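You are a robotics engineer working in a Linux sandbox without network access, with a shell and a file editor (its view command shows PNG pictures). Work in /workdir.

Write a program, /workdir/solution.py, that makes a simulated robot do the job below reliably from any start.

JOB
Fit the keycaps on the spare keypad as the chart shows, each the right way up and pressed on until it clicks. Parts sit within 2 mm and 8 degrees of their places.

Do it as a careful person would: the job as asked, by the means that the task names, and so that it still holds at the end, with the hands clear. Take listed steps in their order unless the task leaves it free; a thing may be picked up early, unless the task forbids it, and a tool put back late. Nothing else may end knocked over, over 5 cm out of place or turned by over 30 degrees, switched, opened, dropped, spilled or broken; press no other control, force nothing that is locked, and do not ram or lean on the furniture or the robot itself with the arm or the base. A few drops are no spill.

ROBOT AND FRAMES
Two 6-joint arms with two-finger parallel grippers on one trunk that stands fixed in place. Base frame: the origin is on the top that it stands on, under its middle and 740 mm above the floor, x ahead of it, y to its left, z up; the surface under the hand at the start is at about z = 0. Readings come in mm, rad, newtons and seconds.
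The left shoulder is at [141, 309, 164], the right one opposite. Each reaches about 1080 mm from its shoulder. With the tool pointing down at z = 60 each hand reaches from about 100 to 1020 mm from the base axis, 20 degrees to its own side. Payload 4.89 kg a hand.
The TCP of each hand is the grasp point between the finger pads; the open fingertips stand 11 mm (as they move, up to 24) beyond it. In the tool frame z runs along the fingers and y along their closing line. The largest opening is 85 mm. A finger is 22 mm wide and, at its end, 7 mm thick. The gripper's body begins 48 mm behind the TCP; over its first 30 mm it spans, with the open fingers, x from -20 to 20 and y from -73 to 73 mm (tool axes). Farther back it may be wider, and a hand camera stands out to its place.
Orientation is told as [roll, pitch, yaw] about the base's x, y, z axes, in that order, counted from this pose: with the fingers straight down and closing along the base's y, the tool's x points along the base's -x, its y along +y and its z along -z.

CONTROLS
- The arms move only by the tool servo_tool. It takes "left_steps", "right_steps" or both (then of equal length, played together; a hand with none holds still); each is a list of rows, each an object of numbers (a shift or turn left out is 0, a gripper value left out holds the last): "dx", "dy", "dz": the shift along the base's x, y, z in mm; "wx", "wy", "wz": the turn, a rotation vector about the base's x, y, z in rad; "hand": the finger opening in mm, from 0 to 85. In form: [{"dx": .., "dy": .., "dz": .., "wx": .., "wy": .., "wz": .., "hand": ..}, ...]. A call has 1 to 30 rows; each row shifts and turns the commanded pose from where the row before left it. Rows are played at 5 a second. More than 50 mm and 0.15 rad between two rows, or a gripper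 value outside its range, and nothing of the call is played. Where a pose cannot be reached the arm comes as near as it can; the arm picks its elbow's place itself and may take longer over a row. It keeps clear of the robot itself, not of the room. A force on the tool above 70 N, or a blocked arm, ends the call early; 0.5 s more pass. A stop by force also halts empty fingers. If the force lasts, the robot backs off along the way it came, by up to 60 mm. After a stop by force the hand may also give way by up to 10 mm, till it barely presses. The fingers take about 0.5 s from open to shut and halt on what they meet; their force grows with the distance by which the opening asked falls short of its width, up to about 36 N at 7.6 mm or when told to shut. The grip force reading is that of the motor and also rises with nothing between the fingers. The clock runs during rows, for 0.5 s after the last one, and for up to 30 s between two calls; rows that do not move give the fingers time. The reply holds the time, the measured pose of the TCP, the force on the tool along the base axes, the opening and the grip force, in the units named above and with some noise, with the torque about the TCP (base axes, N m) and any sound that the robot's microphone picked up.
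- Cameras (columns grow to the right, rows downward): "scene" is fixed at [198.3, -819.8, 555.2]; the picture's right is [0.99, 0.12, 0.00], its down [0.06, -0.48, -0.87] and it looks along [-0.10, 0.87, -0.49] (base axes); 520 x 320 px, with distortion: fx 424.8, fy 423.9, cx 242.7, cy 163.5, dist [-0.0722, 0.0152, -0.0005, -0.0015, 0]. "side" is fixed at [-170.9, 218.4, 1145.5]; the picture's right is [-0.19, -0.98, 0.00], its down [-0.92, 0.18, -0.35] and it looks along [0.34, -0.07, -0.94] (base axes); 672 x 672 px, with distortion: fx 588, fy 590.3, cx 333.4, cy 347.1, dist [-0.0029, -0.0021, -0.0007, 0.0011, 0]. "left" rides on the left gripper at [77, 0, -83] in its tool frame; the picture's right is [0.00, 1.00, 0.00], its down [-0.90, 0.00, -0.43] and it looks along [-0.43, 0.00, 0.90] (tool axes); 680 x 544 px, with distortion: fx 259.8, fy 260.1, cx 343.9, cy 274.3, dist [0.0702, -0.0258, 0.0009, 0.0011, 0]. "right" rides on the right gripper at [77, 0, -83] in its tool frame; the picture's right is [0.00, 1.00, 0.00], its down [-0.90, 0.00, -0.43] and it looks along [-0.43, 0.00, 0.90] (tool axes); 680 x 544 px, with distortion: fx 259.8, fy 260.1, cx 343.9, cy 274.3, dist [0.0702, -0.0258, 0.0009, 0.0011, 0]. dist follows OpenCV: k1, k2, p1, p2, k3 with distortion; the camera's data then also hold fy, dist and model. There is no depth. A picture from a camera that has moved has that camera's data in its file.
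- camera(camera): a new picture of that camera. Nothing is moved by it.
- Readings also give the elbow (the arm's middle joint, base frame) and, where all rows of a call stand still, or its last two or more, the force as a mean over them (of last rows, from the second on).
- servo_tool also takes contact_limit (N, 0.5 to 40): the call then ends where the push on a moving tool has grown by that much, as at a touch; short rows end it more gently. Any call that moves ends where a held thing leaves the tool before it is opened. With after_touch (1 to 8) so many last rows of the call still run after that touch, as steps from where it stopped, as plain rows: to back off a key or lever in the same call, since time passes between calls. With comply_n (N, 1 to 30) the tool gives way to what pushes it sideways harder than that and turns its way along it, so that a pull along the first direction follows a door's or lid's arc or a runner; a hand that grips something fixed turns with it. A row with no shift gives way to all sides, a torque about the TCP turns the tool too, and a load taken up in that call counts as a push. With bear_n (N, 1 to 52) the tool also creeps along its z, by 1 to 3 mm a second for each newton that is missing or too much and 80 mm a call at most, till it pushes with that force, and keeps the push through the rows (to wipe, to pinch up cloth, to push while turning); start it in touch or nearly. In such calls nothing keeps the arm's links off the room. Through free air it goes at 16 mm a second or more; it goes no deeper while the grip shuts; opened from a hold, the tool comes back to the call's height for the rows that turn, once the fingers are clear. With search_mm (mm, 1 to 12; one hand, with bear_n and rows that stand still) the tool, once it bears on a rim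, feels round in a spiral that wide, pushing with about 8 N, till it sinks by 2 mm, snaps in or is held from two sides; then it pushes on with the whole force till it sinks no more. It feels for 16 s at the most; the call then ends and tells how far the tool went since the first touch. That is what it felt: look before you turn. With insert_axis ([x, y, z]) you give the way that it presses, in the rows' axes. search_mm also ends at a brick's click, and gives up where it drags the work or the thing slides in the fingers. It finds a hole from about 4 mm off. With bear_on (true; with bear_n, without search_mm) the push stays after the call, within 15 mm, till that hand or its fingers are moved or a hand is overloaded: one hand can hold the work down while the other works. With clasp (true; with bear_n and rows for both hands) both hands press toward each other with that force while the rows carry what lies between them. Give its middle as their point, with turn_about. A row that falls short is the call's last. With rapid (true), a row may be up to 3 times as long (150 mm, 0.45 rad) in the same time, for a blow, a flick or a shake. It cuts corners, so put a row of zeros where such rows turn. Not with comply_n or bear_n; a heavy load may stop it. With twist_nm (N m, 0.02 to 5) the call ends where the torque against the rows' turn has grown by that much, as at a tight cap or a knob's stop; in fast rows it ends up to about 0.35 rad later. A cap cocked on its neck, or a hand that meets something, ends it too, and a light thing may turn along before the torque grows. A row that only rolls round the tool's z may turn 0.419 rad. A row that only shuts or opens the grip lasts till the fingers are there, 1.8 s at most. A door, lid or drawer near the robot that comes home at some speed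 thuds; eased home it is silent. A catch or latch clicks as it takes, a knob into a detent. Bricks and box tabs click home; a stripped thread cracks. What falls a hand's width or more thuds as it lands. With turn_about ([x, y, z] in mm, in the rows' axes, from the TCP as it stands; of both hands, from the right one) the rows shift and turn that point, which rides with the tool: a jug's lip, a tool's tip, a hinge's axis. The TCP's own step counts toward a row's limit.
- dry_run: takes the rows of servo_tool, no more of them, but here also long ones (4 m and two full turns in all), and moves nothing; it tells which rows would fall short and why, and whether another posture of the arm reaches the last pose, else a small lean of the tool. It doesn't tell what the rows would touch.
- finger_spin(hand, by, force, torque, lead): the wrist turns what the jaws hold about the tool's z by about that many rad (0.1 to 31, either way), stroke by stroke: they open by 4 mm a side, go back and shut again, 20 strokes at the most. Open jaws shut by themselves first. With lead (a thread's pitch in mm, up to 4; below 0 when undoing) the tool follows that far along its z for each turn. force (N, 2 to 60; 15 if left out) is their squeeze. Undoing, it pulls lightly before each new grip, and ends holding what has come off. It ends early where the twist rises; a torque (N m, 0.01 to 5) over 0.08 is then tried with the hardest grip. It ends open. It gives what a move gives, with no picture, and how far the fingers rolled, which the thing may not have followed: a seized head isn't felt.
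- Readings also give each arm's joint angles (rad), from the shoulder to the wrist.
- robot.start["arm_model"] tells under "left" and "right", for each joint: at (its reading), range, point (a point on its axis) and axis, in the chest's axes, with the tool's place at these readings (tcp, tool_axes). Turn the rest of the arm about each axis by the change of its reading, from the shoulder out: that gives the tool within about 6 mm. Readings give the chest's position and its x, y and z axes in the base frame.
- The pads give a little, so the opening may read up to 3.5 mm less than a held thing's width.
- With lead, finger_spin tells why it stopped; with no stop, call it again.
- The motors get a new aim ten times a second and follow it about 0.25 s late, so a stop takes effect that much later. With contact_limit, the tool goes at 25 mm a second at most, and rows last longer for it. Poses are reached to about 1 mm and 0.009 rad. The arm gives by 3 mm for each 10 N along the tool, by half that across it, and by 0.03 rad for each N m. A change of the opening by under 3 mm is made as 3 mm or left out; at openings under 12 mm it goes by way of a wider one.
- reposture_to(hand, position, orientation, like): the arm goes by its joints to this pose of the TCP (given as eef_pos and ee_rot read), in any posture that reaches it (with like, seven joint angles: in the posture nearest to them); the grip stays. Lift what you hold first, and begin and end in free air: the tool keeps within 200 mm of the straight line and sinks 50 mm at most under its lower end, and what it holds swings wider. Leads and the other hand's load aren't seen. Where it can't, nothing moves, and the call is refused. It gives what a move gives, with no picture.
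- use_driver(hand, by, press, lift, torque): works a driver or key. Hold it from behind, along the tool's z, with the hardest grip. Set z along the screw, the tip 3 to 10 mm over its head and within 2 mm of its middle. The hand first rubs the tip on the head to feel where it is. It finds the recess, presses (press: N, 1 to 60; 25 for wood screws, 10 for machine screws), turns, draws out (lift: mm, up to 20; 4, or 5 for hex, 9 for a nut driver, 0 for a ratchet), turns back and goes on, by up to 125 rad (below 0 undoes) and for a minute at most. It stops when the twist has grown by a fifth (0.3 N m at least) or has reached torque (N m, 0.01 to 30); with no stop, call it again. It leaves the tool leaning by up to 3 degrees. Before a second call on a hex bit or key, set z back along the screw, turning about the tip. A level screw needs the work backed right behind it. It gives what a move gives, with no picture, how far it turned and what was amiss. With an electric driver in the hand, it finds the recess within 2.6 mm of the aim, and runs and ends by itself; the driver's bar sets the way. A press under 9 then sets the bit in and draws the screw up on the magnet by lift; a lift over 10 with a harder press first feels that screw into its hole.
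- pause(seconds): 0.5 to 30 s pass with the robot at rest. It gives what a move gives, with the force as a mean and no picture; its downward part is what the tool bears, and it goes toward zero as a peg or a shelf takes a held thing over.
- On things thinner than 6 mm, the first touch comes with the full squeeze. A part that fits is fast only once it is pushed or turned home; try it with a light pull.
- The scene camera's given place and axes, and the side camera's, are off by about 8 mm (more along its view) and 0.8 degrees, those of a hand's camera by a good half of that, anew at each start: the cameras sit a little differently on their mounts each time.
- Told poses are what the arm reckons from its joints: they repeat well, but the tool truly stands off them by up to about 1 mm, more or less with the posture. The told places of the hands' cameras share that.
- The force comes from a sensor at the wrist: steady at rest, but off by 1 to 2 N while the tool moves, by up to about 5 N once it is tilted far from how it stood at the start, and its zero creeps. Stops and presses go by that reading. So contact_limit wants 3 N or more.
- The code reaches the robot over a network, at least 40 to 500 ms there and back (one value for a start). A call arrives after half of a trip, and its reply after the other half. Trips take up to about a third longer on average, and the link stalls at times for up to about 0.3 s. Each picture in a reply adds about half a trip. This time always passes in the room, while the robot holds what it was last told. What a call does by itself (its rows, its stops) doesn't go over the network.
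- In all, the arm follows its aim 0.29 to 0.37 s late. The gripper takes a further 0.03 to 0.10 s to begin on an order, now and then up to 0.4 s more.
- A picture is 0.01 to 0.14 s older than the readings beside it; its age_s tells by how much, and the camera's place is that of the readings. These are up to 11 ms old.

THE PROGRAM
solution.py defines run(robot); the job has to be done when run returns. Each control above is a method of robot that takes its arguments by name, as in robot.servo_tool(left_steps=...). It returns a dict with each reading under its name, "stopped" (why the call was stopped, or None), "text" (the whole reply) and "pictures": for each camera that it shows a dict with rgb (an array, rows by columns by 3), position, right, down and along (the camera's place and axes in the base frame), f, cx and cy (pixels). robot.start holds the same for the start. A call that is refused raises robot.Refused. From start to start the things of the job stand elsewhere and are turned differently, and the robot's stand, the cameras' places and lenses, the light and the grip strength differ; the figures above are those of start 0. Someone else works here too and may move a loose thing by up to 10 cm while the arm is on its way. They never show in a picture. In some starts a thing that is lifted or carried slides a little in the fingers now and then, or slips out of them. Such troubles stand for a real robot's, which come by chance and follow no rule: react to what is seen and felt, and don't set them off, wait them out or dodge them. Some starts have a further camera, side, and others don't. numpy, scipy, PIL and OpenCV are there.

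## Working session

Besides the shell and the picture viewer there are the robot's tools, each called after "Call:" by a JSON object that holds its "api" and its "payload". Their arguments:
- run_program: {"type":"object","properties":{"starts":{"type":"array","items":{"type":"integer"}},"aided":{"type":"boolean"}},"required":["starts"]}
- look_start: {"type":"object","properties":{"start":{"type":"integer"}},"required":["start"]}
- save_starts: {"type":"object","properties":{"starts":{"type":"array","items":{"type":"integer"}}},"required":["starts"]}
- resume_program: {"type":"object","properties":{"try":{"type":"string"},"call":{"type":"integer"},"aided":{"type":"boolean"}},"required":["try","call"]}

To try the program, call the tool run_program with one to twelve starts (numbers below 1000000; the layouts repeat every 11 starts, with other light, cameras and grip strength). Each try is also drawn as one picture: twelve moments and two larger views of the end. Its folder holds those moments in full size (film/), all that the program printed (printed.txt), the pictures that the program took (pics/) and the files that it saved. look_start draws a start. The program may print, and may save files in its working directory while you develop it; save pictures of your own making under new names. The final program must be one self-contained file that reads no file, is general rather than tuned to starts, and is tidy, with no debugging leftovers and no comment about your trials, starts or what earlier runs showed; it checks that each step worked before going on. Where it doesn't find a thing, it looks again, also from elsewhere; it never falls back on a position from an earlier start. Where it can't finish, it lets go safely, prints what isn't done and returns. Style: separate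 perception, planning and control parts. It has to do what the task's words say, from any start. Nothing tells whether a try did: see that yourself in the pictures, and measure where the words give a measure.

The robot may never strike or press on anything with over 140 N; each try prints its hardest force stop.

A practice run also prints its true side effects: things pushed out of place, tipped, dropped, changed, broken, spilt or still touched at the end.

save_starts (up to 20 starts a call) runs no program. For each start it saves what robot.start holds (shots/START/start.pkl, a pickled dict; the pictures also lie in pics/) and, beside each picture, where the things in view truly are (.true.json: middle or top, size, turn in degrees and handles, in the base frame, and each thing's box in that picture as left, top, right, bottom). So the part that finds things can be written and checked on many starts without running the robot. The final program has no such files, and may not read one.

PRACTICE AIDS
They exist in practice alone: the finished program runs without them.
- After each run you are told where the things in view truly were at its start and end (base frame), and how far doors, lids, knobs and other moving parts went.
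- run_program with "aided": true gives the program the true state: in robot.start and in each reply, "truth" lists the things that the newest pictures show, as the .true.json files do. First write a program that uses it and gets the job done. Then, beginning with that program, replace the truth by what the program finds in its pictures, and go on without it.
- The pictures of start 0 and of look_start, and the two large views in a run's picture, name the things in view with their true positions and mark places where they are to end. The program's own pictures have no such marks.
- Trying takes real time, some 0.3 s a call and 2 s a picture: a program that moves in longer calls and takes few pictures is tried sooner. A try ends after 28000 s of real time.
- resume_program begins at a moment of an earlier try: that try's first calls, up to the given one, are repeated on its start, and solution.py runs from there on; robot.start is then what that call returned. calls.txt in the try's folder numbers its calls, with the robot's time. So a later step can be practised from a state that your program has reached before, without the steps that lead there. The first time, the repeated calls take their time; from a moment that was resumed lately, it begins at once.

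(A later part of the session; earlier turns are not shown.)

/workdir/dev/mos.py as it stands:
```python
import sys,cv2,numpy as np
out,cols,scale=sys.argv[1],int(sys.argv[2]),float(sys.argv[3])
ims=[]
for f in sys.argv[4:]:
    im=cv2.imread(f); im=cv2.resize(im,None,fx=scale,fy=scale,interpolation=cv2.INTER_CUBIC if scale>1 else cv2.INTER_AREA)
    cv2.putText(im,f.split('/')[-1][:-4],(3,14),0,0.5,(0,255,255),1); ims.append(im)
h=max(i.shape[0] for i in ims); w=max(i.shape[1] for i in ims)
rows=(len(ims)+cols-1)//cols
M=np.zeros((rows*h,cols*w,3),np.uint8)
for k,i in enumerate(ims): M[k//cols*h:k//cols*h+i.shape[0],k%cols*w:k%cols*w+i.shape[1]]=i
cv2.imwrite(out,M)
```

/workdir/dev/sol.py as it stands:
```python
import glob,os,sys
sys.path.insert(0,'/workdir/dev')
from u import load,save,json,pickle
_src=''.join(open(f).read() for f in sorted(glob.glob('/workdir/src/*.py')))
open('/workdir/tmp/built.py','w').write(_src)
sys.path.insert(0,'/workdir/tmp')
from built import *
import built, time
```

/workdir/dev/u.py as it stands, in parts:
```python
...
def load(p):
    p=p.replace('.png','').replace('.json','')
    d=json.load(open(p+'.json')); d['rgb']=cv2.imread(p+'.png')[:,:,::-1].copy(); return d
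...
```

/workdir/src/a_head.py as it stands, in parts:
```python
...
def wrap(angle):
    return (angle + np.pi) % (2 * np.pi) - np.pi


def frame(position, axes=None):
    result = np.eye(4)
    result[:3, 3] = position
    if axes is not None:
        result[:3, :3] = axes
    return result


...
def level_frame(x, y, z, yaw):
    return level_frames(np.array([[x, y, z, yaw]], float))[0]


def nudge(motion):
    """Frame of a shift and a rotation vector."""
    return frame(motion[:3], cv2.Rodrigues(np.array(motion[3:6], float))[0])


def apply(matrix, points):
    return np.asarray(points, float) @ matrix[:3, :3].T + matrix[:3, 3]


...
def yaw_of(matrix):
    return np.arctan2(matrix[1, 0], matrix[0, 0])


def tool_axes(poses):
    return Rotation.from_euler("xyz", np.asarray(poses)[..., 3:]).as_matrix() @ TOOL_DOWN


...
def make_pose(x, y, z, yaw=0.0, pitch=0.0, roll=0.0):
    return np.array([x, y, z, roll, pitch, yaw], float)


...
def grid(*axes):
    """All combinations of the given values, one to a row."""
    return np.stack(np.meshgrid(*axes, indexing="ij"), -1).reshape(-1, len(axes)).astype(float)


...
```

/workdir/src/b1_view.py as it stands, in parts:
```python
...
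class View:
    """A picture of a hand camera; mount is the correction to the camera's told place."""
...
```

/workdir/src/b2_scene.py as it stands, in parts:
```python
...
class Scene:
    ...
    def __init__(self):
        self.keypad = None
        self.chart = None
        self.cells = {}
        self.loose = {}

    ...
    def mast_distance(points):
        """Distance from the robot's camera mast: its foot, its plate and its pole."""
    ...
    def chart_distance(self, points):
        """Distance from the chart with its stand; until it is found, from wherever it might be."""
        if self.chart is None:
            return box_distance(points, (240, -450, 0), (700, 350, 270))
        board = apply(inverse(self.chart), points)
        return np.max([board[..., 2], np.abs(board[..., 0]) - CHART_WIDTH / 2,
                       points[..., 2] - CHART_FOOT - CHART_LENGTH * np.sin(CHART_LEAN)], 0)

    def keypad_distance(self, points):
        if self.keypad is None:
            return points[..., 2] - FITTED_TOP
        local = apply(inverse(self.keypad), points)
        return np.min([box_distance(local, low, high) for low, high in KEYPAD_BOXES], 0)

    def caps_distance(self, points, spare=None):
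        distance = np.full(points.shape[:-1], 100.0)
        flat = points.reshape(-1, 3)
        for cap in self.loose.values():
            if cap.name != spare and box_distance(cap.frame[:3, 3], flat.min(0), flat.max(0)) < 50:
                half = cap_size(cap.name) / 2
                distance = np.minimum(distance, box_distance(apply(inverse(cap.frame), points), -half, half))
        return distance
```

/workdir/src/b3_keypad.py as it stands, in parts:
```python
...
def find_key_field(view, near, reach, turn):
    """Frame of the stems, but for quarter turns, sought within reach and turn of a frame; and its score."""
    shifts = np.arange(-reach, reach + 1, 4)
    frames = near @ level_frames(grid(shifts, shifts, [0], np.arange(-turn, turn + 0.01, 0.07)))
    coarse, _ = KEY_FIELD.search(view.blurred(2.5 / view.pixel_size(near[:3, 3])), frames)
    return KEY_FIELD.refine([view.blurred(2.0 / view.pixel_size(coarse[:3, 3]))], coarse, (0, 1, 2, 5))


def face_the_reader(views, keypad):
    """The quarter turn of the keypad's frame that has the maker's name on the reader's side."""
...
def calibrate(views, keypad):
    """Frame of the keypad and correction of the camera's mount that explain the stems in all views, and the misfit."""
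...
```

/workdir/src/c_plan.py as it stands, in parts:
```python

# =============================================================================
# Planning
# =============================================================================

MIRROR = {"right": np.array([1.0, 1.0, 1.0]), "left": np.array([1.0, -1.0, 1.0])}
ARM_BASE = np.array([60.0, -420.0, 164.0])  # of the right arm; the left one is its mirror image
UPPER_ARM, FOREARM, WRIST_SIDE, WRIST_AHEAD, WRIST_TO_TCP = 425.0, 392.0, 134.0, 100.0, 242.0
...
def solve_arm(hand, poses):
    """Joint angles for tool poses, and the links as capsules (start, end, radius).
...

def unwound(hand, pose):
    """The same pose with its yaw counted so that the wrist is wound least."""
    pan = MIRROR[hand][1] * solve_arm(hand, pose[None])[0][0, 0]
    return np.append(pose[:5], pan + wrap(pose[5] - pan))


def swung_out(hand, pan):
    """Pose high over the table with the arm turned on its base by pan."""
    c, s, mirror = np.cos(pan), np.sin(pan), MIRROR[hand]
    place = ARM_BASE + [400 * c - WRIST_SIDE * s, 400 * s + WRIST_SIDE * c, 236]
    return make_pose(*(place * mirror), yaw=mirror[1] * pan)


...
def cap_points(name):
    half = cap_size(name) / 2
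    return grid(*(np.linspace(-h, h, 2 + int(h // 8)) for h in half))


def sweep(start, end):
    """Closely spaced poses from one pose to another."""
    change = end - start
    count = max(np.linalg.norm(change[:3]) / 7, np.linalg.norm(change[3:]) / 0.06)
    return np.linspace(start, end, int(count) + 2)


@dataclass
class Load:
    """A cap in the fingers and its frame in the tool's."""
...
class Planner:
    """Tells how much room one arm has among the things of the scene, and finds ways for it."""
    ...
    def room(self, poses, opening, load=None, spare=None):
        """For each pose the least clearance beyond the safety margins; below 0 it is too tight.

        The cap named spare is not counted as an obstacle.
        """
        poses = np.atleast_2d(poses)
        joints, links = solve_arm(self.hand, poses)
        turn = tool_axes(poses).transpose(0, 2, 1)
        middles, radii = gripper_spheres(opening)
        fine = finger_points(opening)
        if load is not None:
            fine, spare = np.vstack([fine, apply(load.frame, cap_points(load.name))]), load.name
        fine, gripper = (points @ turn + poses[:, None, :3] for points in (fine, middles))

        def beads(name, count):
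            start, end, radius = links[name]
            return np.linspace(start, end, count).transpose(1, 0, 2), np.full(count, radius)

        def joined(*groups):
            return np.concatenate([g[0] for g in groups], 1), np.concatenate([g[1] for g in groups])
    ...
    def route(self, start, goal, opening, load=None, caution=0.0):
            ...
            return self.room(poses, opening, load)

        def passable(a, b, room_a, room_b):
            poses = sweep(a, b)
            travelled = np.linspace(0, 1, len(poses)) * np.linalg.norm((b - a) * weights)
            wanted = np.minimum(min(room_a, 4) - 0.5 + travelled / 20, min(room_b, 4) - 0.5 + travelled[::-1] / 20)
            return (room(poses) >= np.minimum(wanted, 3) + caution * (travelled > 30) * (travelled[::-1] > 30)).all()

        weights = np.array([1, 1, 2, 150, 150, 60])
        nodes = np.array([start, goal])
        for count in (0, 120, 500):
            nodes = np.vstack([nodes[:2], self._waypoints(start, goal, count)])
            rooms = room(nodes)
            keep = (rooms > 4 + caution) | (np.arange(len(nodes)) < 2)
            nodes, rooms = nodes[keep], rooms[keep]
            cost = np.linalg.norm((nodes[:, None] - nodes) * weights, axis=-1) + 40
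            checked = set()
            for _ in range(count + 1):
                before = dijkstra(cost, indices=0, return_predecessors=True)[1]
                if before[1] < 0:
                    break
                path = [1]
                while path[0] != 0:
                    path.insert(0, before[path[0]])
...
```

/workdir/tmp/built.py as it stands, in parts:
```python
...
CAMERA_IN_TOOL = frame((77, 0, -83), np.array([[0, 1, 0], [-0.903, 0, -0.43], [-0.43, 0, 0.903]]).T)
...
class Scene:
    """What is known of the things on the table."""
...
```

```bash
cd /workdir; python3 - <<'E'
s=open('src/b2_scene.py').read()
s=s.replace('''

# =============================================================================
# The scene
# =============================================================================
''','''# ---- The scene ----
''').lstrip('\n')
s=s.replace("@dataclass\n","@dataclass(eq=False)\n").replace("self.loose = {}","self.loose = []")
s=s.replace("for cap in self.loose.values():\n            if cap.name != spare and","for cap in self.loose:\n            if cap is not spare and")
s=s.replace('''    def caps_distance(''','''    def in_sight(self, eye, points):
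        """Which points are not hidden from the eye by the mast, the keypad or the chart."""
        way = eye + np.array([0.3, 0.5, 0.62, 0.72, 0.8, 0.86, 0.91, 0.95])[:, None, None] * (points - eye)
        return np.min([self.mast_distance(way), self.keypad_distance(way), self.chart_distance(way)], (0, 1)) > 0

    def caps_distance(''')
open('src/b6_scene.py','w').write(s)
s=open('src/c_plan.py').read()
s=s.replace("fine, spare = np.vstack([fine, apply(load.frame, cap_points(load.name))]), load.name","fine = np.vstack([fine, apply(load.frame, cap_points(load.name))])")
s=s.replace("The cap named spare is not counted as an obstacle.","The spare cap is not counted as an obstacle.")
s=s.replace('''@dataclass
class Load:''','''def look_poses(point, yaws, pitches, distances, spots):
    """Poses whose camera has the point at one of the spots (right, down, per unit of depth) and distances."""
    rows = grid(yaws, pitches, distances, range(len(spots)))
    poses = np.column_stack([np.zeros((len(rows), 4)), rows[:, 1], rows[:, 0]])
    rays = np.column_stack([spots, np.ones(len(spots))])[rows[:, 3].astype(int)]
    in_tool = apply(CAMERA_IN_TOOL, rays * rows[:, 2:3] / np.linalg.norm(rays, axis=1, keepdims=True))
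    poses[:, :3] = point - np.einsum("nij,nj->ni", tool_axes(poses), in_tool)
    return poses


@dataclass
class Load:''')
s=s.replace('''def unwound(hand, pose):
    """The same pose with its yaw counted so that the wrist is wound least."""
    pan = MIRROR[hand][1] * solve_arm(hand, pose[None])[0][0, 0]
    return np.append(pose[:5], pan + wrap(pose[5] - pan))
''','''def unwound(hand, poses):
    """The same poses with their yaw counted so that the wrist is wound least."""
    spin = solve_arm(hand, poses)[0][:, 5]
    return np.column_stack([poses[:, :5], poses[:, 5] + MIRROR[hand][1] * (spin - wrap(spin))])


def travel(start, goals):
    """A measure of the way between poses that counts height and turns too."""
    return np.linalg.norm((goals - start) * [1, 1, 2, 150, 150, 60], axis=-1)
''')
s=s.replace("np.linalg.norm((b - a) * weights)","travel(a, b)").replace("        weights = np.array([1, 1, 2, 150, 150, 60])\n","").replace("np.linalg.norm((nodes[:, None] - nodes) * weights, axis=-1)","travel(nodes[:, None], nodes)")
open('src/c_plan.py','w').write(s)
E
rm src/b2_scene.py
cat > src/d_control.py <<'E'


# =============================================================================
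# Control
# =============================================================================

ROW_KEYS = ("dx", "dy", "dz", "wx", "wy", "wz")
ROWS_PER_CALL = 30
GATE_PAN, PARKED_PAN = -0.5, -2.8


class Blocked(Exception):
    """The arm met something where it expected free air."""


def rows_between(start, end, step):
    """Rows for a straight move that eases in and out, with at most step mm in a row."""
    change = end - start
    count = int(np.ceil(max(np.linalg.norm(change[:3]), 310 * np.abs(change[3:]).sum(), 1e-6) / step))
    poses = start + np.r_[0, np.arange(count) + 0.5, count][:, None] / count * change
    axes = tool_axes(poses)
    turns = Rotation.from_matrix(axes[1:] @ axes[:-1].transpose(0, 2, 1)).as_rotvec()
    return [dict(zip(ROW_KEYS, map(float, row))) for row in np.hstack([np.diff(poses[:, :3], axis=0), turns])]


class Arm:
    """Drives one arm with its gripper and its camera."""

    def __init__(self, robot, hand, scene):
        self.robot, self.hand = robot, hand
        other = "left" if hand == "right" else "right"
        self.planner = Planner(scene, hand, swung_out(other, PARKED_PAN))
        self.reply = robot.start
        self.mount = np.eye(4)
        self.opening = 85.0
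        self.load = None

    def reading(self, name):
        return self.reply[f"{self.hand}_{name}"]

    @property
    def pose(self):
        pose = np.append(self.reading("eef_pos"), self.reading("ee_rot"))
        joints = self.reading("joint angles")
        wound = MIRROR[self.hand][1] * (joints[0] - joints[-1])
        pose[5] = wound + wrap(pose[5] - wound)
        return pose

    def look(self):
        return View(self.robot.camera(camera=self.hand)["pictures"][self.hand], self.mount)

    def play(self, rows, **options):
        self.reply = self.robot.servo_tool(**{f"{self.hand}_steps": rows}, **options)
        return not self.reply["stopped"]

    def grip(self, opening):
        """Asks for an opening and returns the one that the fingers came to."""
        self.play([{"hand": float(opening)}])
        self.opening = max(self.reading("width"), 0.0)
        return self.opening

    def line(self, goal, step=42.0):
        """Moves straight through free air; False if the robot would not go all the way."""
        rows = rows_between(self.pose, goal, step) + [{}]
        for first in range(0, len(rows), ROWS_PER_CALL):
            part = rows[first:first + ROWS_PER_CALL]
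            if any("fall short" in key for key in self.robot.dry_run(**{f"{self.hand}_steps": part})):
                return False
            if not self.play(part):
                raise Blocked(self.reply["stopped"])
        return True

    def settle(self, goal):
        """Takes out what is left of the error after a move."""
        for _ in range(3):
            error = goal - self.pose
            if np.abs(error[:3]).max() < 0.25 and np.abs(error[3:]).max() < 0.008:
                return
            self.play(rows_between(self.pose, goal, 10) + [{}])

    def go(self, goal):
        """Moves to a pose around whatever is in the way; False if there is no way."""
        for caution in (0, 12, 30):
            route = self.planner.route(self.pose, goal, self.opening, self.load, caution)
            if route is None:
                return False
            if all(self.line(via, self._step_to(via)) for via in route):
                return True
        return False

    def go_to_any(self, poses, penalties=0.0):
        """Moves to the nearest of the poses that can be reached."""
        poses = unwound(self.hand, poses)
        room = self.planner.room(poses, self.opening, self.load)
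        cost = travel(self.pose, poses) + penalties + 10 * np.maximum(15 - room, 0)
        return any(self.go(poses[i]) for i in np.argsort(np.where(room > 3, cost, np.inf))[:min(4, (room > 3).sum())])

    def _step_to(self, goal):
        room = self.planner.room(sweep(self.pose, goal), self.opening, self.load)
        return 42.0 if room.min() > 10 and self.load is None else 25.0

    def swing(self, start, end):
        """Turns the whole arm on its base, high over the table."""
        poses = [swung_out(self.hand, pan) for pan in np.linspace(start, end, int(abs(end - start) / 0.09) + 2)]
        self.line(poses[0])
        self.play([{key: sum(row[key] for row in rows_between(a, b, 1000)) for key in ROW_KEYS}
                   for a, b in zip(poses, poses[1:])] + [{}])
E
python3 - <<'E'
import sys; sys.path.insert(0,'/workdir/dev')
from sol import *
print(len(rows_between(swung_out('left',-0.5),swung_out('left',-0.59),1000)),rows_between(swung_out('left',-0.5),swung_out('left',-0.59),1000), 2.3/0.09)
E
```

```text
2 [{'dx': -4.173699109366964, 'dy': 18.51210300866012, 'dz': 0.0, 'wx': 0.0, 'wy': 0.0, 'wz': 0.044999999999999866}, {'dx': -4.173699109366908, 'dy': 18.512103008660233, 'dz': 0.0, 'wx': 0.0, 'wy': 0.0, 'wz': 0.04500000000000012}] 25.555555555555554
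```

```bash
cd /workdir; python3 - <<'E'
s=open('src/d_control.py').read()
a=s.index("def rows_between"); b=s.index("class Arm:")
s=s[:a]+'''def eased(start, end, step):
    """Poses of a straight move that eases in and out, at most step mm apart, and a rest at its end."""
    change = end - start
    count = int(np.ceil(max(np.linalg.norm(change[:3]), 310 * np.abs(change[3:]).sum(), 1e-6) / step))
    return start + np.r_[0, np.arange(count) + 0.5, count, count][:, None] / count * change


def rows_along(poses):
    axes = tool_axes(poses)
    turns = Rotation.from_matrix(axes[1:] @ axes[:-1].transpose(0, 2, 1)).as_rotvec()
    return [dict(zip(ROW_KEYS, map(float, row))) for row in np.hstack([np.diff(poses[:, :3], axis=0), turns])]


'''+s[b:]
s=s.replace('''    def line(self, goal, step=42.0):
        """Moves straight through free air; False if the robot would not go all the way."""
        rows = rows_between(self.pose, goal, step) + [{}]
''','''    def follow(self, poses):
        """Moves through free air; False if the robot would not go all the way."""
        rows = rows_along(poses)
''')
s=s.replace('''    def settle(self''','''    def line(self, goal, step=42.0):
        return self.follow(eased(self.pose, goal, step))

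    def settle(self''')
s=s.replace("self.play(rows_between(self.pose, goal, 10) + [{}])","self.play(rows_along(eased(self.pose, goal, 10)))")
a=s.index("    def swing(")
s=s[:a]+'''    def swing(self, start, end):
        """Turns the whole arm on its base, high over the table."""
        pans = np.append(np.linspace(start, end, int(abs(end - start) / 0.09) + 2), end)
        poses = np.array([swung_out(self.hand, pan) for pan in pans])
        return self.line(poses[0]) and self.follow(poses)
'''
open('src/d_control.py','w').write(s)
E
cat > dev/e6.py <<'E'


import pickle, time
TN={'zero':'0','one':'1','two':'2','three':'3','four':'4','five':'5','six':'6','seven':'7','eight':'8','nine':'9','double zero':'00','clear':'CLR','delete':'DEL','enter':'ENT'}
CAL_VIEWS=((0,0.0,190,(0,-0.3)),(1,0.0,130,(0.25,-0.2)),(2,0.0,190,(-0.5,-0.2)),(3,0.0,130,(-0.2,-0.4)),(3,0.35,170,(0.4,-0.2)),(1,-0.3,150,(-0.3,-0.5)))
def run(robot):
    np.set_printoptions(precision=2,suppress=True,linewidth=200)
    scene=Scene(); truth={}
    def note(ts):
        for t in ts: truth[t['name']]=t
    note(robot.start['truth'])
    arms={h:Arm(robot,h,scene) for h in ('right','left')}
    for a in arms.values(): a.line(np.r_[a.pose[:2],400,a.pose[3:]])
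    a=arms['left']; print('park',a.swing(min(GATE_PAN,a.reading('joint angles')[0]),PARKED_PAN))
    out={'mount':{},'keypad':{}}
    for h in ('right','left'):
        a=arms[h]; a.grip(34)
        if h=='right':
            print(a.go(make_pose(230,-30,350,pitch=np.radians(-40)))); a.look()
            t=truth['keypad chart']; yaw=np.radians(t['yaw'])
            scene.chart=level_frame(*t['centre'][:2],0,yaw)@frame((0,-96.5,5))@nudge([0,0,0,CHART_LEAN,0,0])
            print(a.go_to_any(look_poses(np.array([170,0,30.]),[-0.5,0,0.5,np.pi],[0],[300],[(0,-0.3)]))); v=a.look()
            k,s=find_key_field(v,level_frame(170,0,0,0),160,np.pi/4); k[2,3]=0; print('keypad',k[:3,3],np.degrees(yaw_of(k)),s)
        else:
            print('unpark',a.swing(PARKED_PAN,GATE_PAN))
        views=[]; c=apply(k,[0,0,33])
        for q,p,d,sp in CAL_VIEWS:
            t0=time.time()
            ok=a.go_to_any(look_poses(c,q*np.pi/2+np.array([-0.4,0,0.4]),[p],[d],[sp])); print(' cal',ok,a.pose,a.reply['clock'],round(time.time()-t0,1))
            if ok: views.append(a.look())
        k,a.mount,e=calibrate(views,k)
        for v in views: v.frame=v.told@a.mount
        k=scene.keypad=face_the_reader(views,k)
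        print('CAL',h,k[:2,3],np.degrees(yaw_of(k)).round(2),a.mount[:3,3],np.degrees(Rotation.from_matrix(a.mount[:3,:3]).as_rotvec()),e)
        out['mount'][h]=a.mount; out['keypad'][h]=k
        for pt,d in (((100,200),260),((100,-200),260),((250,0),220)):
            ok=a.go_to_any(look_poses(np.array([*pt,14.]),np.arange(12)*np.pi/6,[0,0.3,-0.3],[d],[(0,-0.35)]))
            if ok: note(robot.camera(camera=h)['truth'])
        scene.loose=[Cap(TN[n[:-7]],level_frame(*t['centre'],np.radians(t['yaw']))) for n,t in truth.items() if n.endswith('keycap')]
        todo=[c for c in scene.loose if c.name not in out.setdefault('done',[])]
        while todo:
            c=min(todo,key=lambda c:np.linalg.norm(c.frame[:2,3]-a.pose[:2])); todo.remove(c)
            P=np.array([make_pose(*c.frame[:2,3],70,yaw_of(c.frame)+i*np.pi/2) for i in range(4)])
            t0=time.time(); ok=a.go_to_any(P); ok2=None
            if ok:
                note(robot.camera(camera=h)['truth']); out['done'].append(c.name)
                ok2=a.go_to_any(look_poses(c.frame[:3,3]+[0,0,7],a.pose[5]+np.array([0,0.5,-0.5]),[0.3,0.15],[95,110],[(0,-0.2)]))
                if ok2: a.look()
            print(' cap',c.name,c.frame[:2,3],ok,ok2,a.reply['clock'],round(time.time()-t0,1))
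        print('gate',a.go(swung_out(h,GATE_PAN)),a.swing(GATE_PAN,PARKED_PAN))
    out['truth']=truth
    pickle.dump(out,open('out.pkl','wb'))
E
cat src/*.py dev/e6.py > solution.py; python3 -c "import solution"
```

```text
(no output)
```

Call:
{"api": "run_program", "payload": {"starts": [2,5], "aided": true}}

```text
start 2: the program ran to its end; ended at 215 s after 158 calls; force stops 0; side effects: none; picture: runs/009_start2/film.png
truly, at the start (base frame, mm): seven keycap middle [6.0, -298.0, 7.0], turned -78.0 degrees; eight keycap middle [99.0, 90.0, 7.0], turned 177.0 degrees; nine keycap middle [85.0, -194.0, 7.0], turned -67.0 degrees; four keycap middle [250.0, 192.0, 7.0], turned -104.0 degrees; five keycap middle [165.0, -331.0, 7.0], turned -130.0 degrees; six keycap middle [70.0, -110.0, 7.0], turned 143.0 degrees; one keycap middle [88.0, 173.0, 7.0], turned 60.0 degrees; two keycap middle [175.0, -428.0, 7.0], turned 61.0 degrees; three keycap middle [107.0, 240.0, 7.0], turned -52.0 degrees; clear keycap middle [101.0, 39.0, 7.0], turned -12.0 degrees; delete keycap middle [115.0, -269.0, 7.0], turned -26.0 degrees; double zero keycap middle [-5.0, -148.0, 7.0], turned -79.0 degrees; zero keycap middle [192.0, 124.0, 7.0], turned 137.0 degrees; enter keycap middle [197.0, -258.0, 7.0], turned 28.0 degrees; keypad chart middle [350.0, -175.0, 133.0], turned -84.0 degrees
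truly, at the end (base frame, mm): seven keycap middle [6.0, -298.0, 7.0], turned -78.0 degrees; eight keycap middle [99.0, 90.0, 7.0], turned 177.0 degrees; nine keycap middle [85.0, -194.0, 7.0], turned -67.0 degrees; four keycap middle [250.0, 192.0, 7.0], turned -104.0 degrees; five keycap middle [165.0, -331.0, 7.0], turned -130.0 degrees; six keycap middle [70.0, -110.0, 7.0], turned 143.0 degrees; one keycap middle [88.0, 173.0, 7.0], turned 60.0 degrees; two keycap middle [175.0, -428.0, 7.0], turned 61.0 degrees; three keycap middle [107.0, 240.0, 7.0], turned -52.0 degrees; clear keycap middle [101.0, 39.0, 7.0], turned -12.0 degrees; delete keycap middle [115.0, -269.0, 7.0], turned -26.0 degrees; double zero keycap middle [-5.0, -148.0, 7.0], turned -79.0 degrees; zero keycap middle [192.0, 124.0, 7.0], turned 137.0 degrees; enter keycap middle [197.0, -258.0, 7.0], turned 28.0 degrees
park True
True
True
keypad [ 169.96 -111.94    0.  ] -0.5433593654568385 0.9978964346639598
 cal True [214.7 -93.2 137.6   0.    0.    0.4] 22.8 1.9
 cal True [216.6  -81.6   72.5    0.     0.     1.16] 26.3 2.1
 cal True [ 104.2  -175.2   114.5     0.      0.      2.75] 31.8 3.3
 cal True [ 218.3  -166.1    77.5    -0.01   -0.     -1.17] 40.0 5.2
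 cal False [ 218.3  -166.1    77.5    -0.01   -0.     -1.17] 40.0 0.0
 cal True [156.2  -44.4  115.4    0.    -0.29   1.17] 45.6 3.7
CAL right [ 167.9  -108.08] -90.1 [ 2.68 -1.36 -1.07] [-0.03 -0.01  0.28] 0.2037939563664526
 cap CLR [101.  39.] False None 62.1 0.0
 cap 0 [192. 124.] True True 66.9 5.6
 cap 1 [ 88. 173.] True True 71.0 4.6
 cap 3 [107. 240.] True False 73.3 2.4
 cap 8 [99. 90.] True True 78.5 5.6
 cap 4 [250. 192.] True True 86.2 6.6
 cap 6 [  70. -110.] True False 94.3 6.3
 cap 00 [  -5. -148.] True True 100.3 5.0
 cap 9 [  85. -194.] True True 109.5 6.9
 cap DEL [ 115. -269.] False None 109.5 0.0
 cap 7 [   6. -298.] False None 109.5 0.0
 cap ENT [ 197. -258.] True True 119.4 7.9
 cap 5 [ 165. -331.] False None 119.4 0.0
 cap 2 [ 175. -428.] False None 119.4 0.0
gate True True
unpark True
 cal True [211.6 -88.6 138.   -0.    0.    0.4] 150.4 2.9
 cal True [214.7  -77.7   72.4    0.     0.     1.17] 153.9 2.0
 cal True [ 165.4  -200.4   116.4     0.     -0.     -2.74] 166.1 7.4
 cal True [ 163.2  -180.5    76.8     0.     -0.     -1.97] 168.9 1.6
 cal True [ 134.8  -187.6    86.4    -0.01    0.35   -1.17] 172.2 1.9
 cal True [155.6  -40.5  115.8    0.    -0.29   1.17] 178.3 3.6
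CAL left [ 167.93 -107.84] -90.11 [-1.28 -0.14  1.8 ] [0.52 0.21 0.1 ] 0.259738437722335
 cap CLR [101.  39.] False None 193.1 0.0
 cap DEL [ 115. -269.] True False 201.3 6.0
 cap 5 [ 165. -331.] False None 201.3 0.0
 cap 7 [   6. -298.] False None 201.3 0.0
 cap 2 [ 175. -428.] False None 201.3 0.0
gate True True

start 5: the program ran to its end; ended at 267 s after 161 calls; force stops 0; side effects: none; picture: runs/009_start5/film.png
truly, at the start (base frame, mm): seven keycap middle [16.0, -220.0, 7.0], turned -88.0 degrees; eight keycap middle [85.0, 306.0, 7.0], turned 147.0 degrees; four keycap middle [261.0, 288.0, 7.0], turned 116.0 degrees; five keycap middle [212.0, -248.0, 7.0], turned -36.0 degrees; six keycap middle [11.0, 152.0, 7.0], turned -51.0 degrees; one keycap middle [323.0, 281.0, 7.0], turned -29.0 degrees; two keycap middle [31.0, -313.0, 7.0], turned -110.0 degrees; three keycap middle [99.0, 266.0, 7.0], turned -11.0 degrees; clear keycap middle [164.0, 203.0, 7.0], turned 23.0 degrees; delete keycap middle [61.0, -113.0, 7.0], turned 143.0 degrees; double zero keycap middle [157.0, -131.0, 7.0], turned 48.0 degrees; zero keycap middle [116.0, 123.0, 7.0], turned -63.0 degrees; enter keycap middle [282.0, -133.0, 7.0], turned -138.0 degrees; keypad chart middle [454.0, 23.0, 133.0], turned -99.0 degrees
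truly, at the end (base frame, mm): seven keycap middle [16.0, -220.0, 7.0], turned -88.0 degrees; eight keycap middle [85.0, 306.0, 7.0], turned 147.0 degrees; four keycap middle [261.0, 288.0, 7.0], turned 116.0 degrees; five keycap middle [212.0, -248.0, 7.0], turned -36.0 degrees; six keycap middle [11.0, 152.0, 7.0], turned -51.0 degrees; one keycap middle [323.0, 281.0, 7.0], turned -29.0 degrees; two keycap middle [31.0, -313.0, 7.0], turned -110.0 degrees; three keycap middle [99.0, 266.0, 7.0], turned -11.0 degrees; clear keycap middle [164.0, 203.0, 7.0], turned 23.0 degrees; delete keycap middle [61.0, -113.0, 7.0], turned 143.0 degrees; double zero keycap middle [157.0, -131.0, 7.0], turned 48.0 degrees; zero keycap middle [116.0, 123.0, 7.0], turned -63.0 degrees; enter keycap middle [282.0, -133.0, 7.0], turned -138.0 degrees
park True
True
True
keypad [169.12 -12.68   0.  ] 0.9161776313742038 0.9985894983810567
 cal True [217.5 -13.1 137.7  -0.   -0.    0. ] 27.3 2.4
 cal True [215.9   18.6   71.6    0.     0.01   1.17] 32.9 3.0
 cal True [104.2  -75.5  115.7    0.    -0.01   2.74] 39.3 3.8
 cal True [217.1  -66.6   77.7    0.     0.    -1.17] 49.4 6.6
 cal True [135.2  -93.    85.9   -0.     0.35  -1.17] 52.6 1.8
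 cal True [155.9   56.3  115.6   -0.    -0.3    1.17] 59.8 4.5
CAL right [167.21  -8.22] -89.85 [ 4.15 -3.54  0.45] [-0.18  0.16  0.1 ] 0.31312330417853906
 cap 9 [72. -1.] False None 78.1 0.0
 cap 00 [ 157. -131.] True True 85.3 6.5
 cap DEL [  61. -113.] True False 88.7 3.4
 cap 7 [  16. -220.] False None 88.7 0.0
 cap 2 [  31. -313.] False None 88.7 0.0
 cap 5 [ 212. -248.] True True 96.6 6.5
 cap ENT [ 282. -133.] True True 103.0 5.4
 cap 0 [116. 123.] True True 112.7 7.5
 cap CLR [164. 203.] True True 119.4 5.3
 cap 3 [ 99. 266.] True True 128.0 6.5
 cap 8 [ 85. 306.] False None 128.0 0.0
 cap 6 [ 11. 152.] False None 128.0 0.0
 cap 4 [261. 288.] True True 136.9 6.9
 cap 1 [323. 281.] True True 146.7 7.0
gate True True
unpark True
 cal True [211.2  11.3 138.6   0.    0.    0.4] 182.8 2.9
 cal True [213.3   22.8   73.     0.     0.     1.17] 187.2 2.4
 cal True [ 169.3  -100.    116.8     0.      0.     -2.75] 201.2 8.1
 cal True [162.2  -80.7   77.7   -0.     0.    -1.97] 205.0 2.1
 cal True [133.3  -88.3   86.5   -0.     0.35  -1.17] 209.4 2.4
 cal True [154.4   61.6  115.8    0.    -0.3    1.17] 216.5 4.0
CAL left [167.32  -7.28] -90.11 [ 3.1  -1.29  5.53] [-0.04  0.22 -0.13] 0.2822429011363862
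 cap 9 [72. -1.] False None 232.0 0.0
 cap 6 [ 11. 152.] True True 239.8 5.8
 cap 8 [ 85. 306.] False None 239.8 0.0
 cap 7 [  16. -220.] True True 250.8 8.2
 cap 2 [  31. -313.] False None 250.8 0.0
gate True True
```

View /workdir/runs/009_start2/film.png

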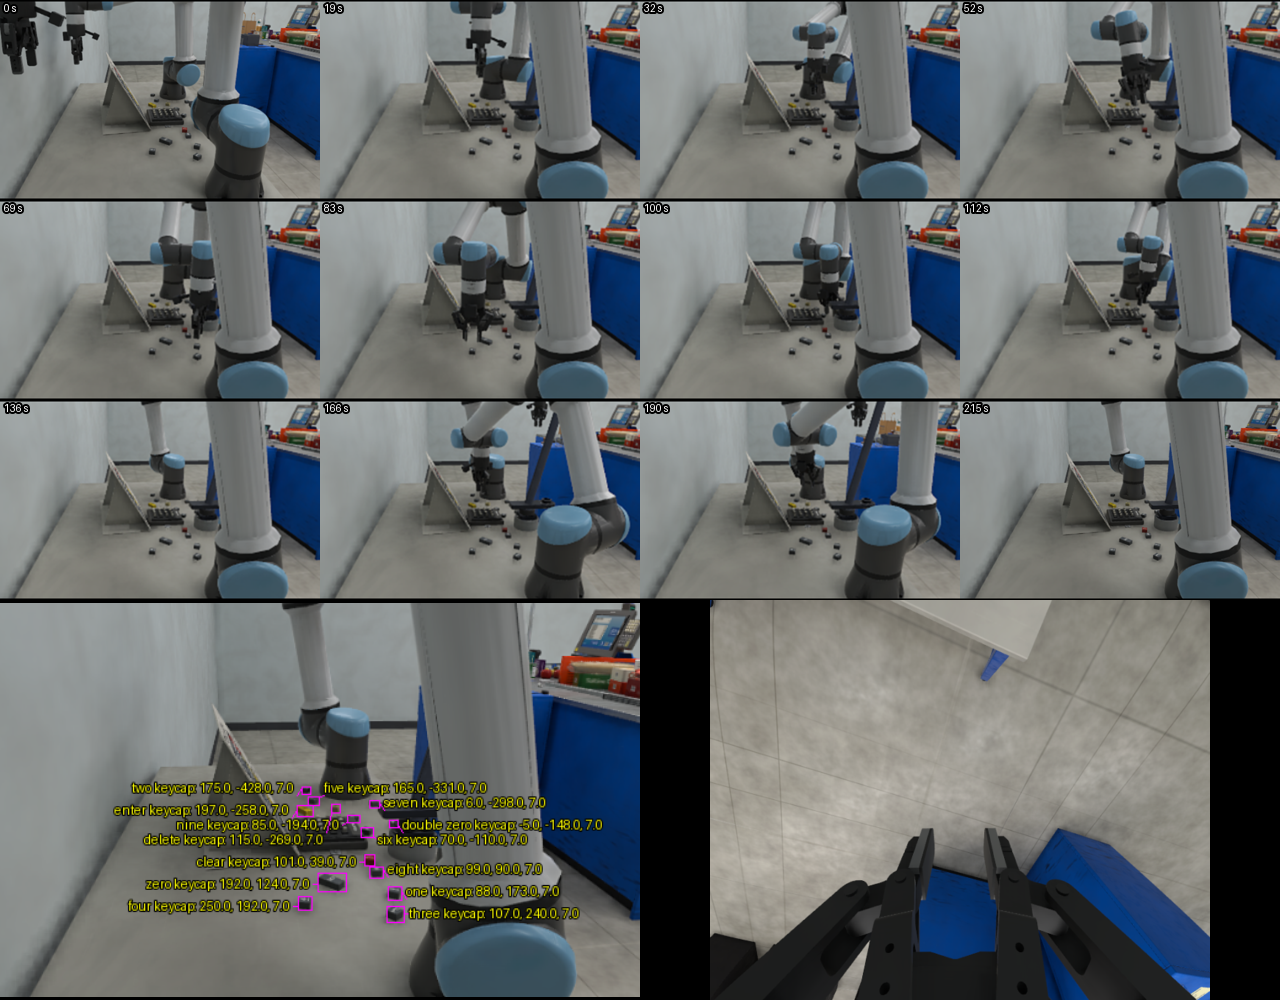

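```bash
cd /workdir; python3 dev/mos.py tmp/a.png 5 0.55 $(ls runs/009_start2/pics/*.png | grep -v 000_ | head -25); ls runs/009_start2/pics/*.png | wc -l
```

```text
40
```

View /workdir/tmp/a.png

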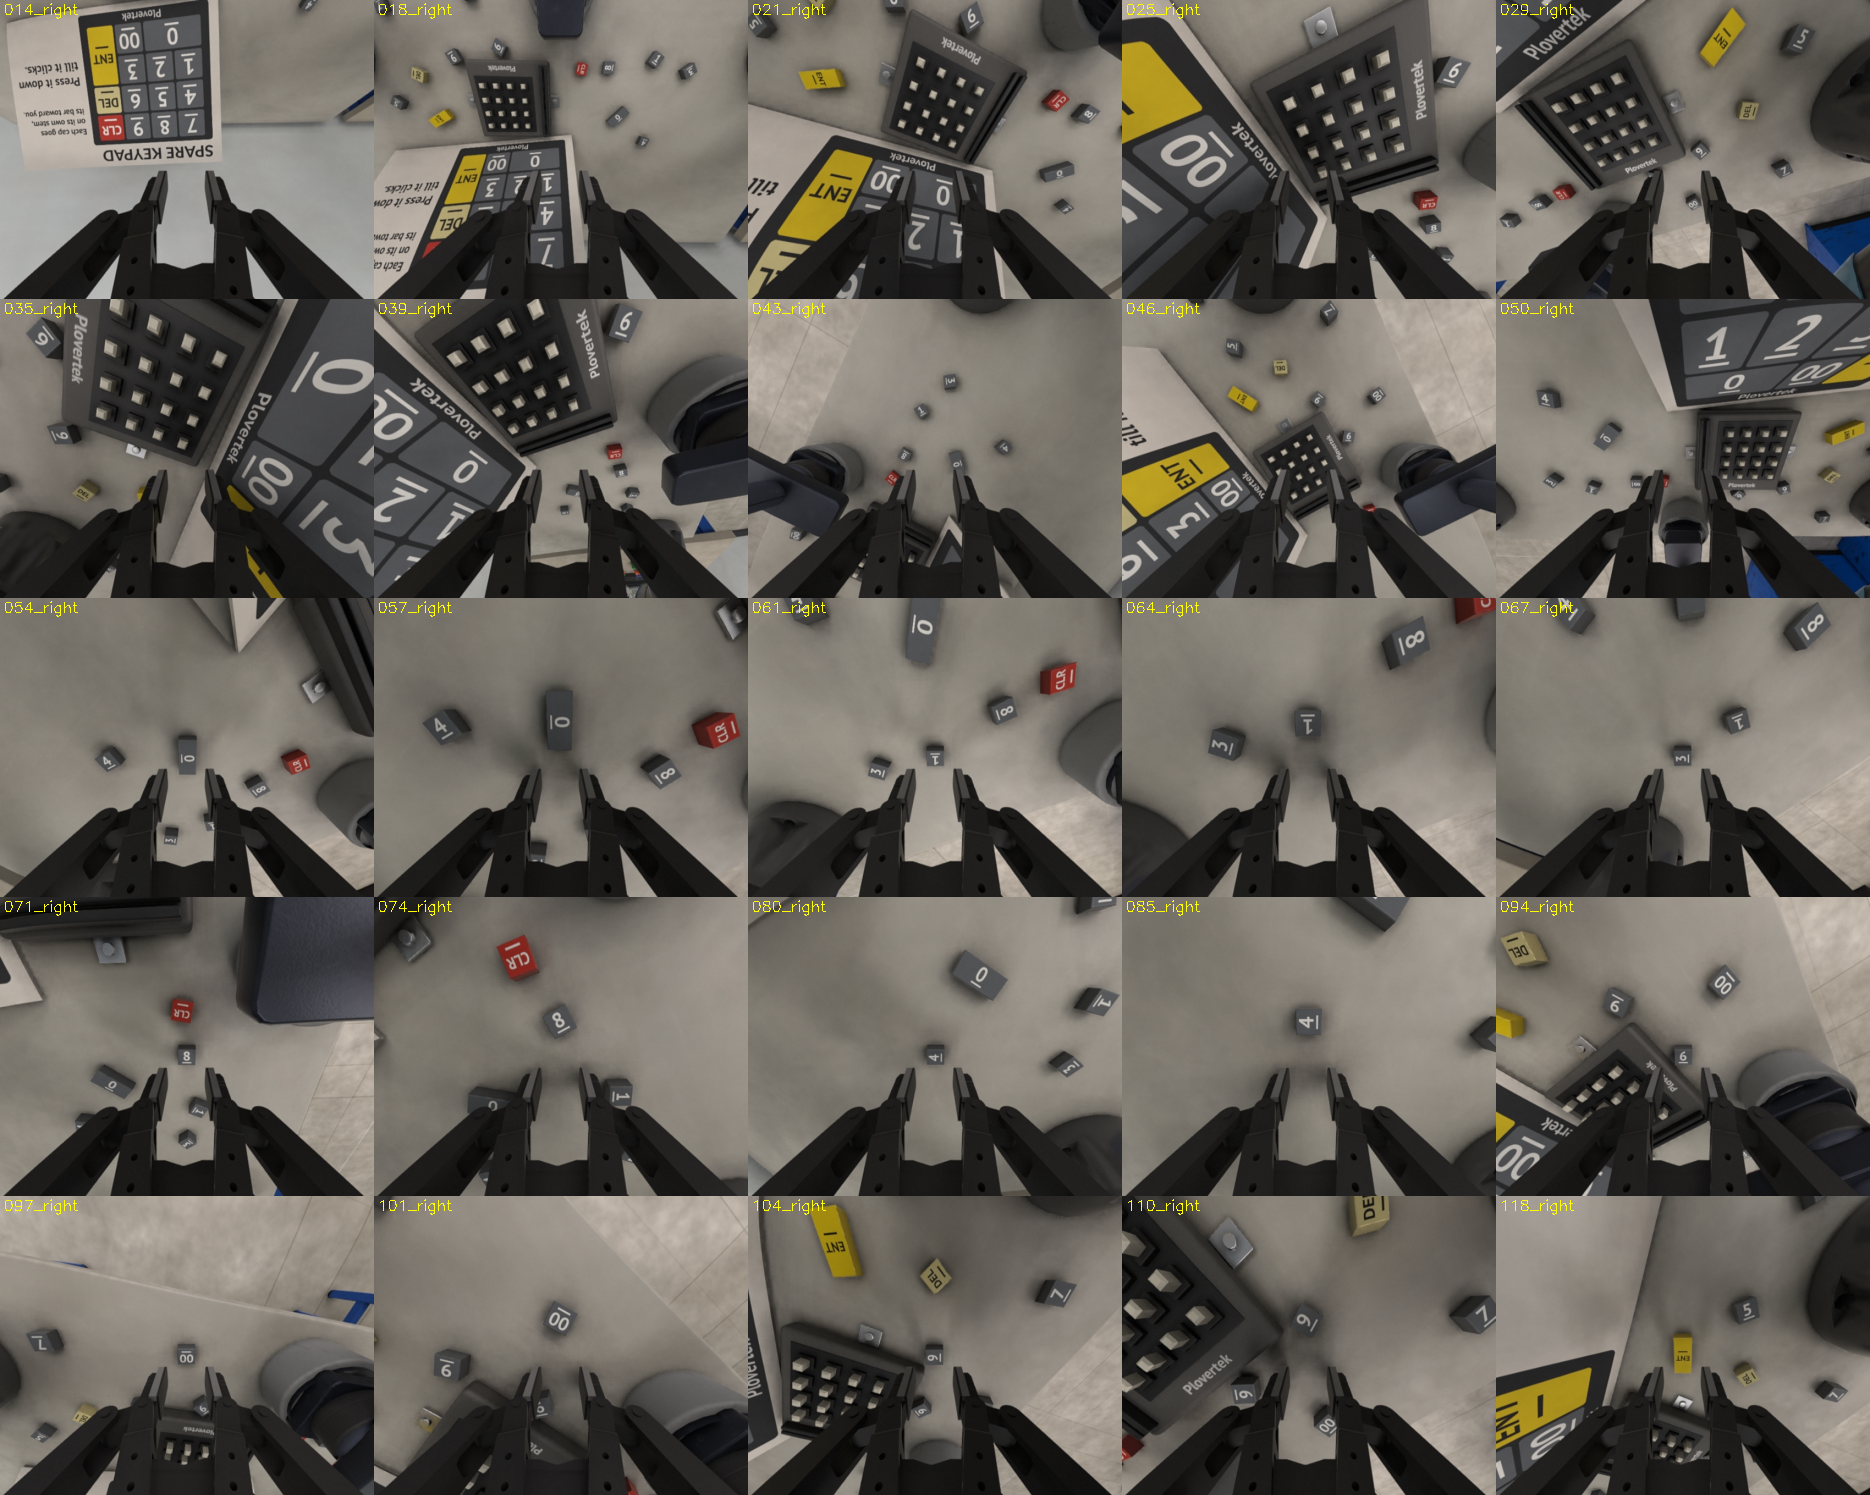

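```bash
cd /workdir; python3 - <<'E'
s=open('dev/e6.py').read()
s=s.replace("; print(' cal',ok,a.pose,a.reply['clock'],round(time.time()-t0,1))","").replace("print(' cap',c.name,c.frame[:2,3],ok,ok2,a.reply['clock'],round(time.time()-t0,1))","pass")
s=s.replace("print('park',a.swing(min(GATE_PAN,a.reading('joint angles')[0]),PARKED_PAN))","assert a.swing(min(GATE_PAN,a.reading('joint angles')[0]),PARKED_PAN)")
s=s.replace("print(a.go(make_pose(230,-30,350,pitch=np.radians(-40))))","assert a.go(make_pose(230,-30,350,pitch=np.radians(-40)))")
s=s.replace("print(a.go_to_any(look_poses(np.array([170,0,30.]),[-0.5,0,0.5,np.pi],[0],[300],[(0,-0.3)])))","assert a.go_to_any(look_poses(np.array([170,0,30.]),[-0.5,0,0.5,np.pi],[0],[300],[(0,-0.3)]))")
s=s.replace("; print('keypad',k[:3,3],np.degrees(yaw_of(k)),s)","").replace("print('unpark',a.swing(PARKED_PAN,GATE_PAN))","assert a.swing(PARKED_PAN,GATE_PAN)").replace("print('gate',a.go(swung_out(h,GATE_PAN)),a.swing(GATE_PAN,PARKED_PAN))","assert a.go(swung_out(h,GATE_PAN)) and a.swing(GATE_PAN,PARKED_PAN)")
open('dev/e6.py','w').write(s)
E
cat src/*.py dev/e6.py > solution.py; python3 -c "import solution"
```

```text
(no output)
```

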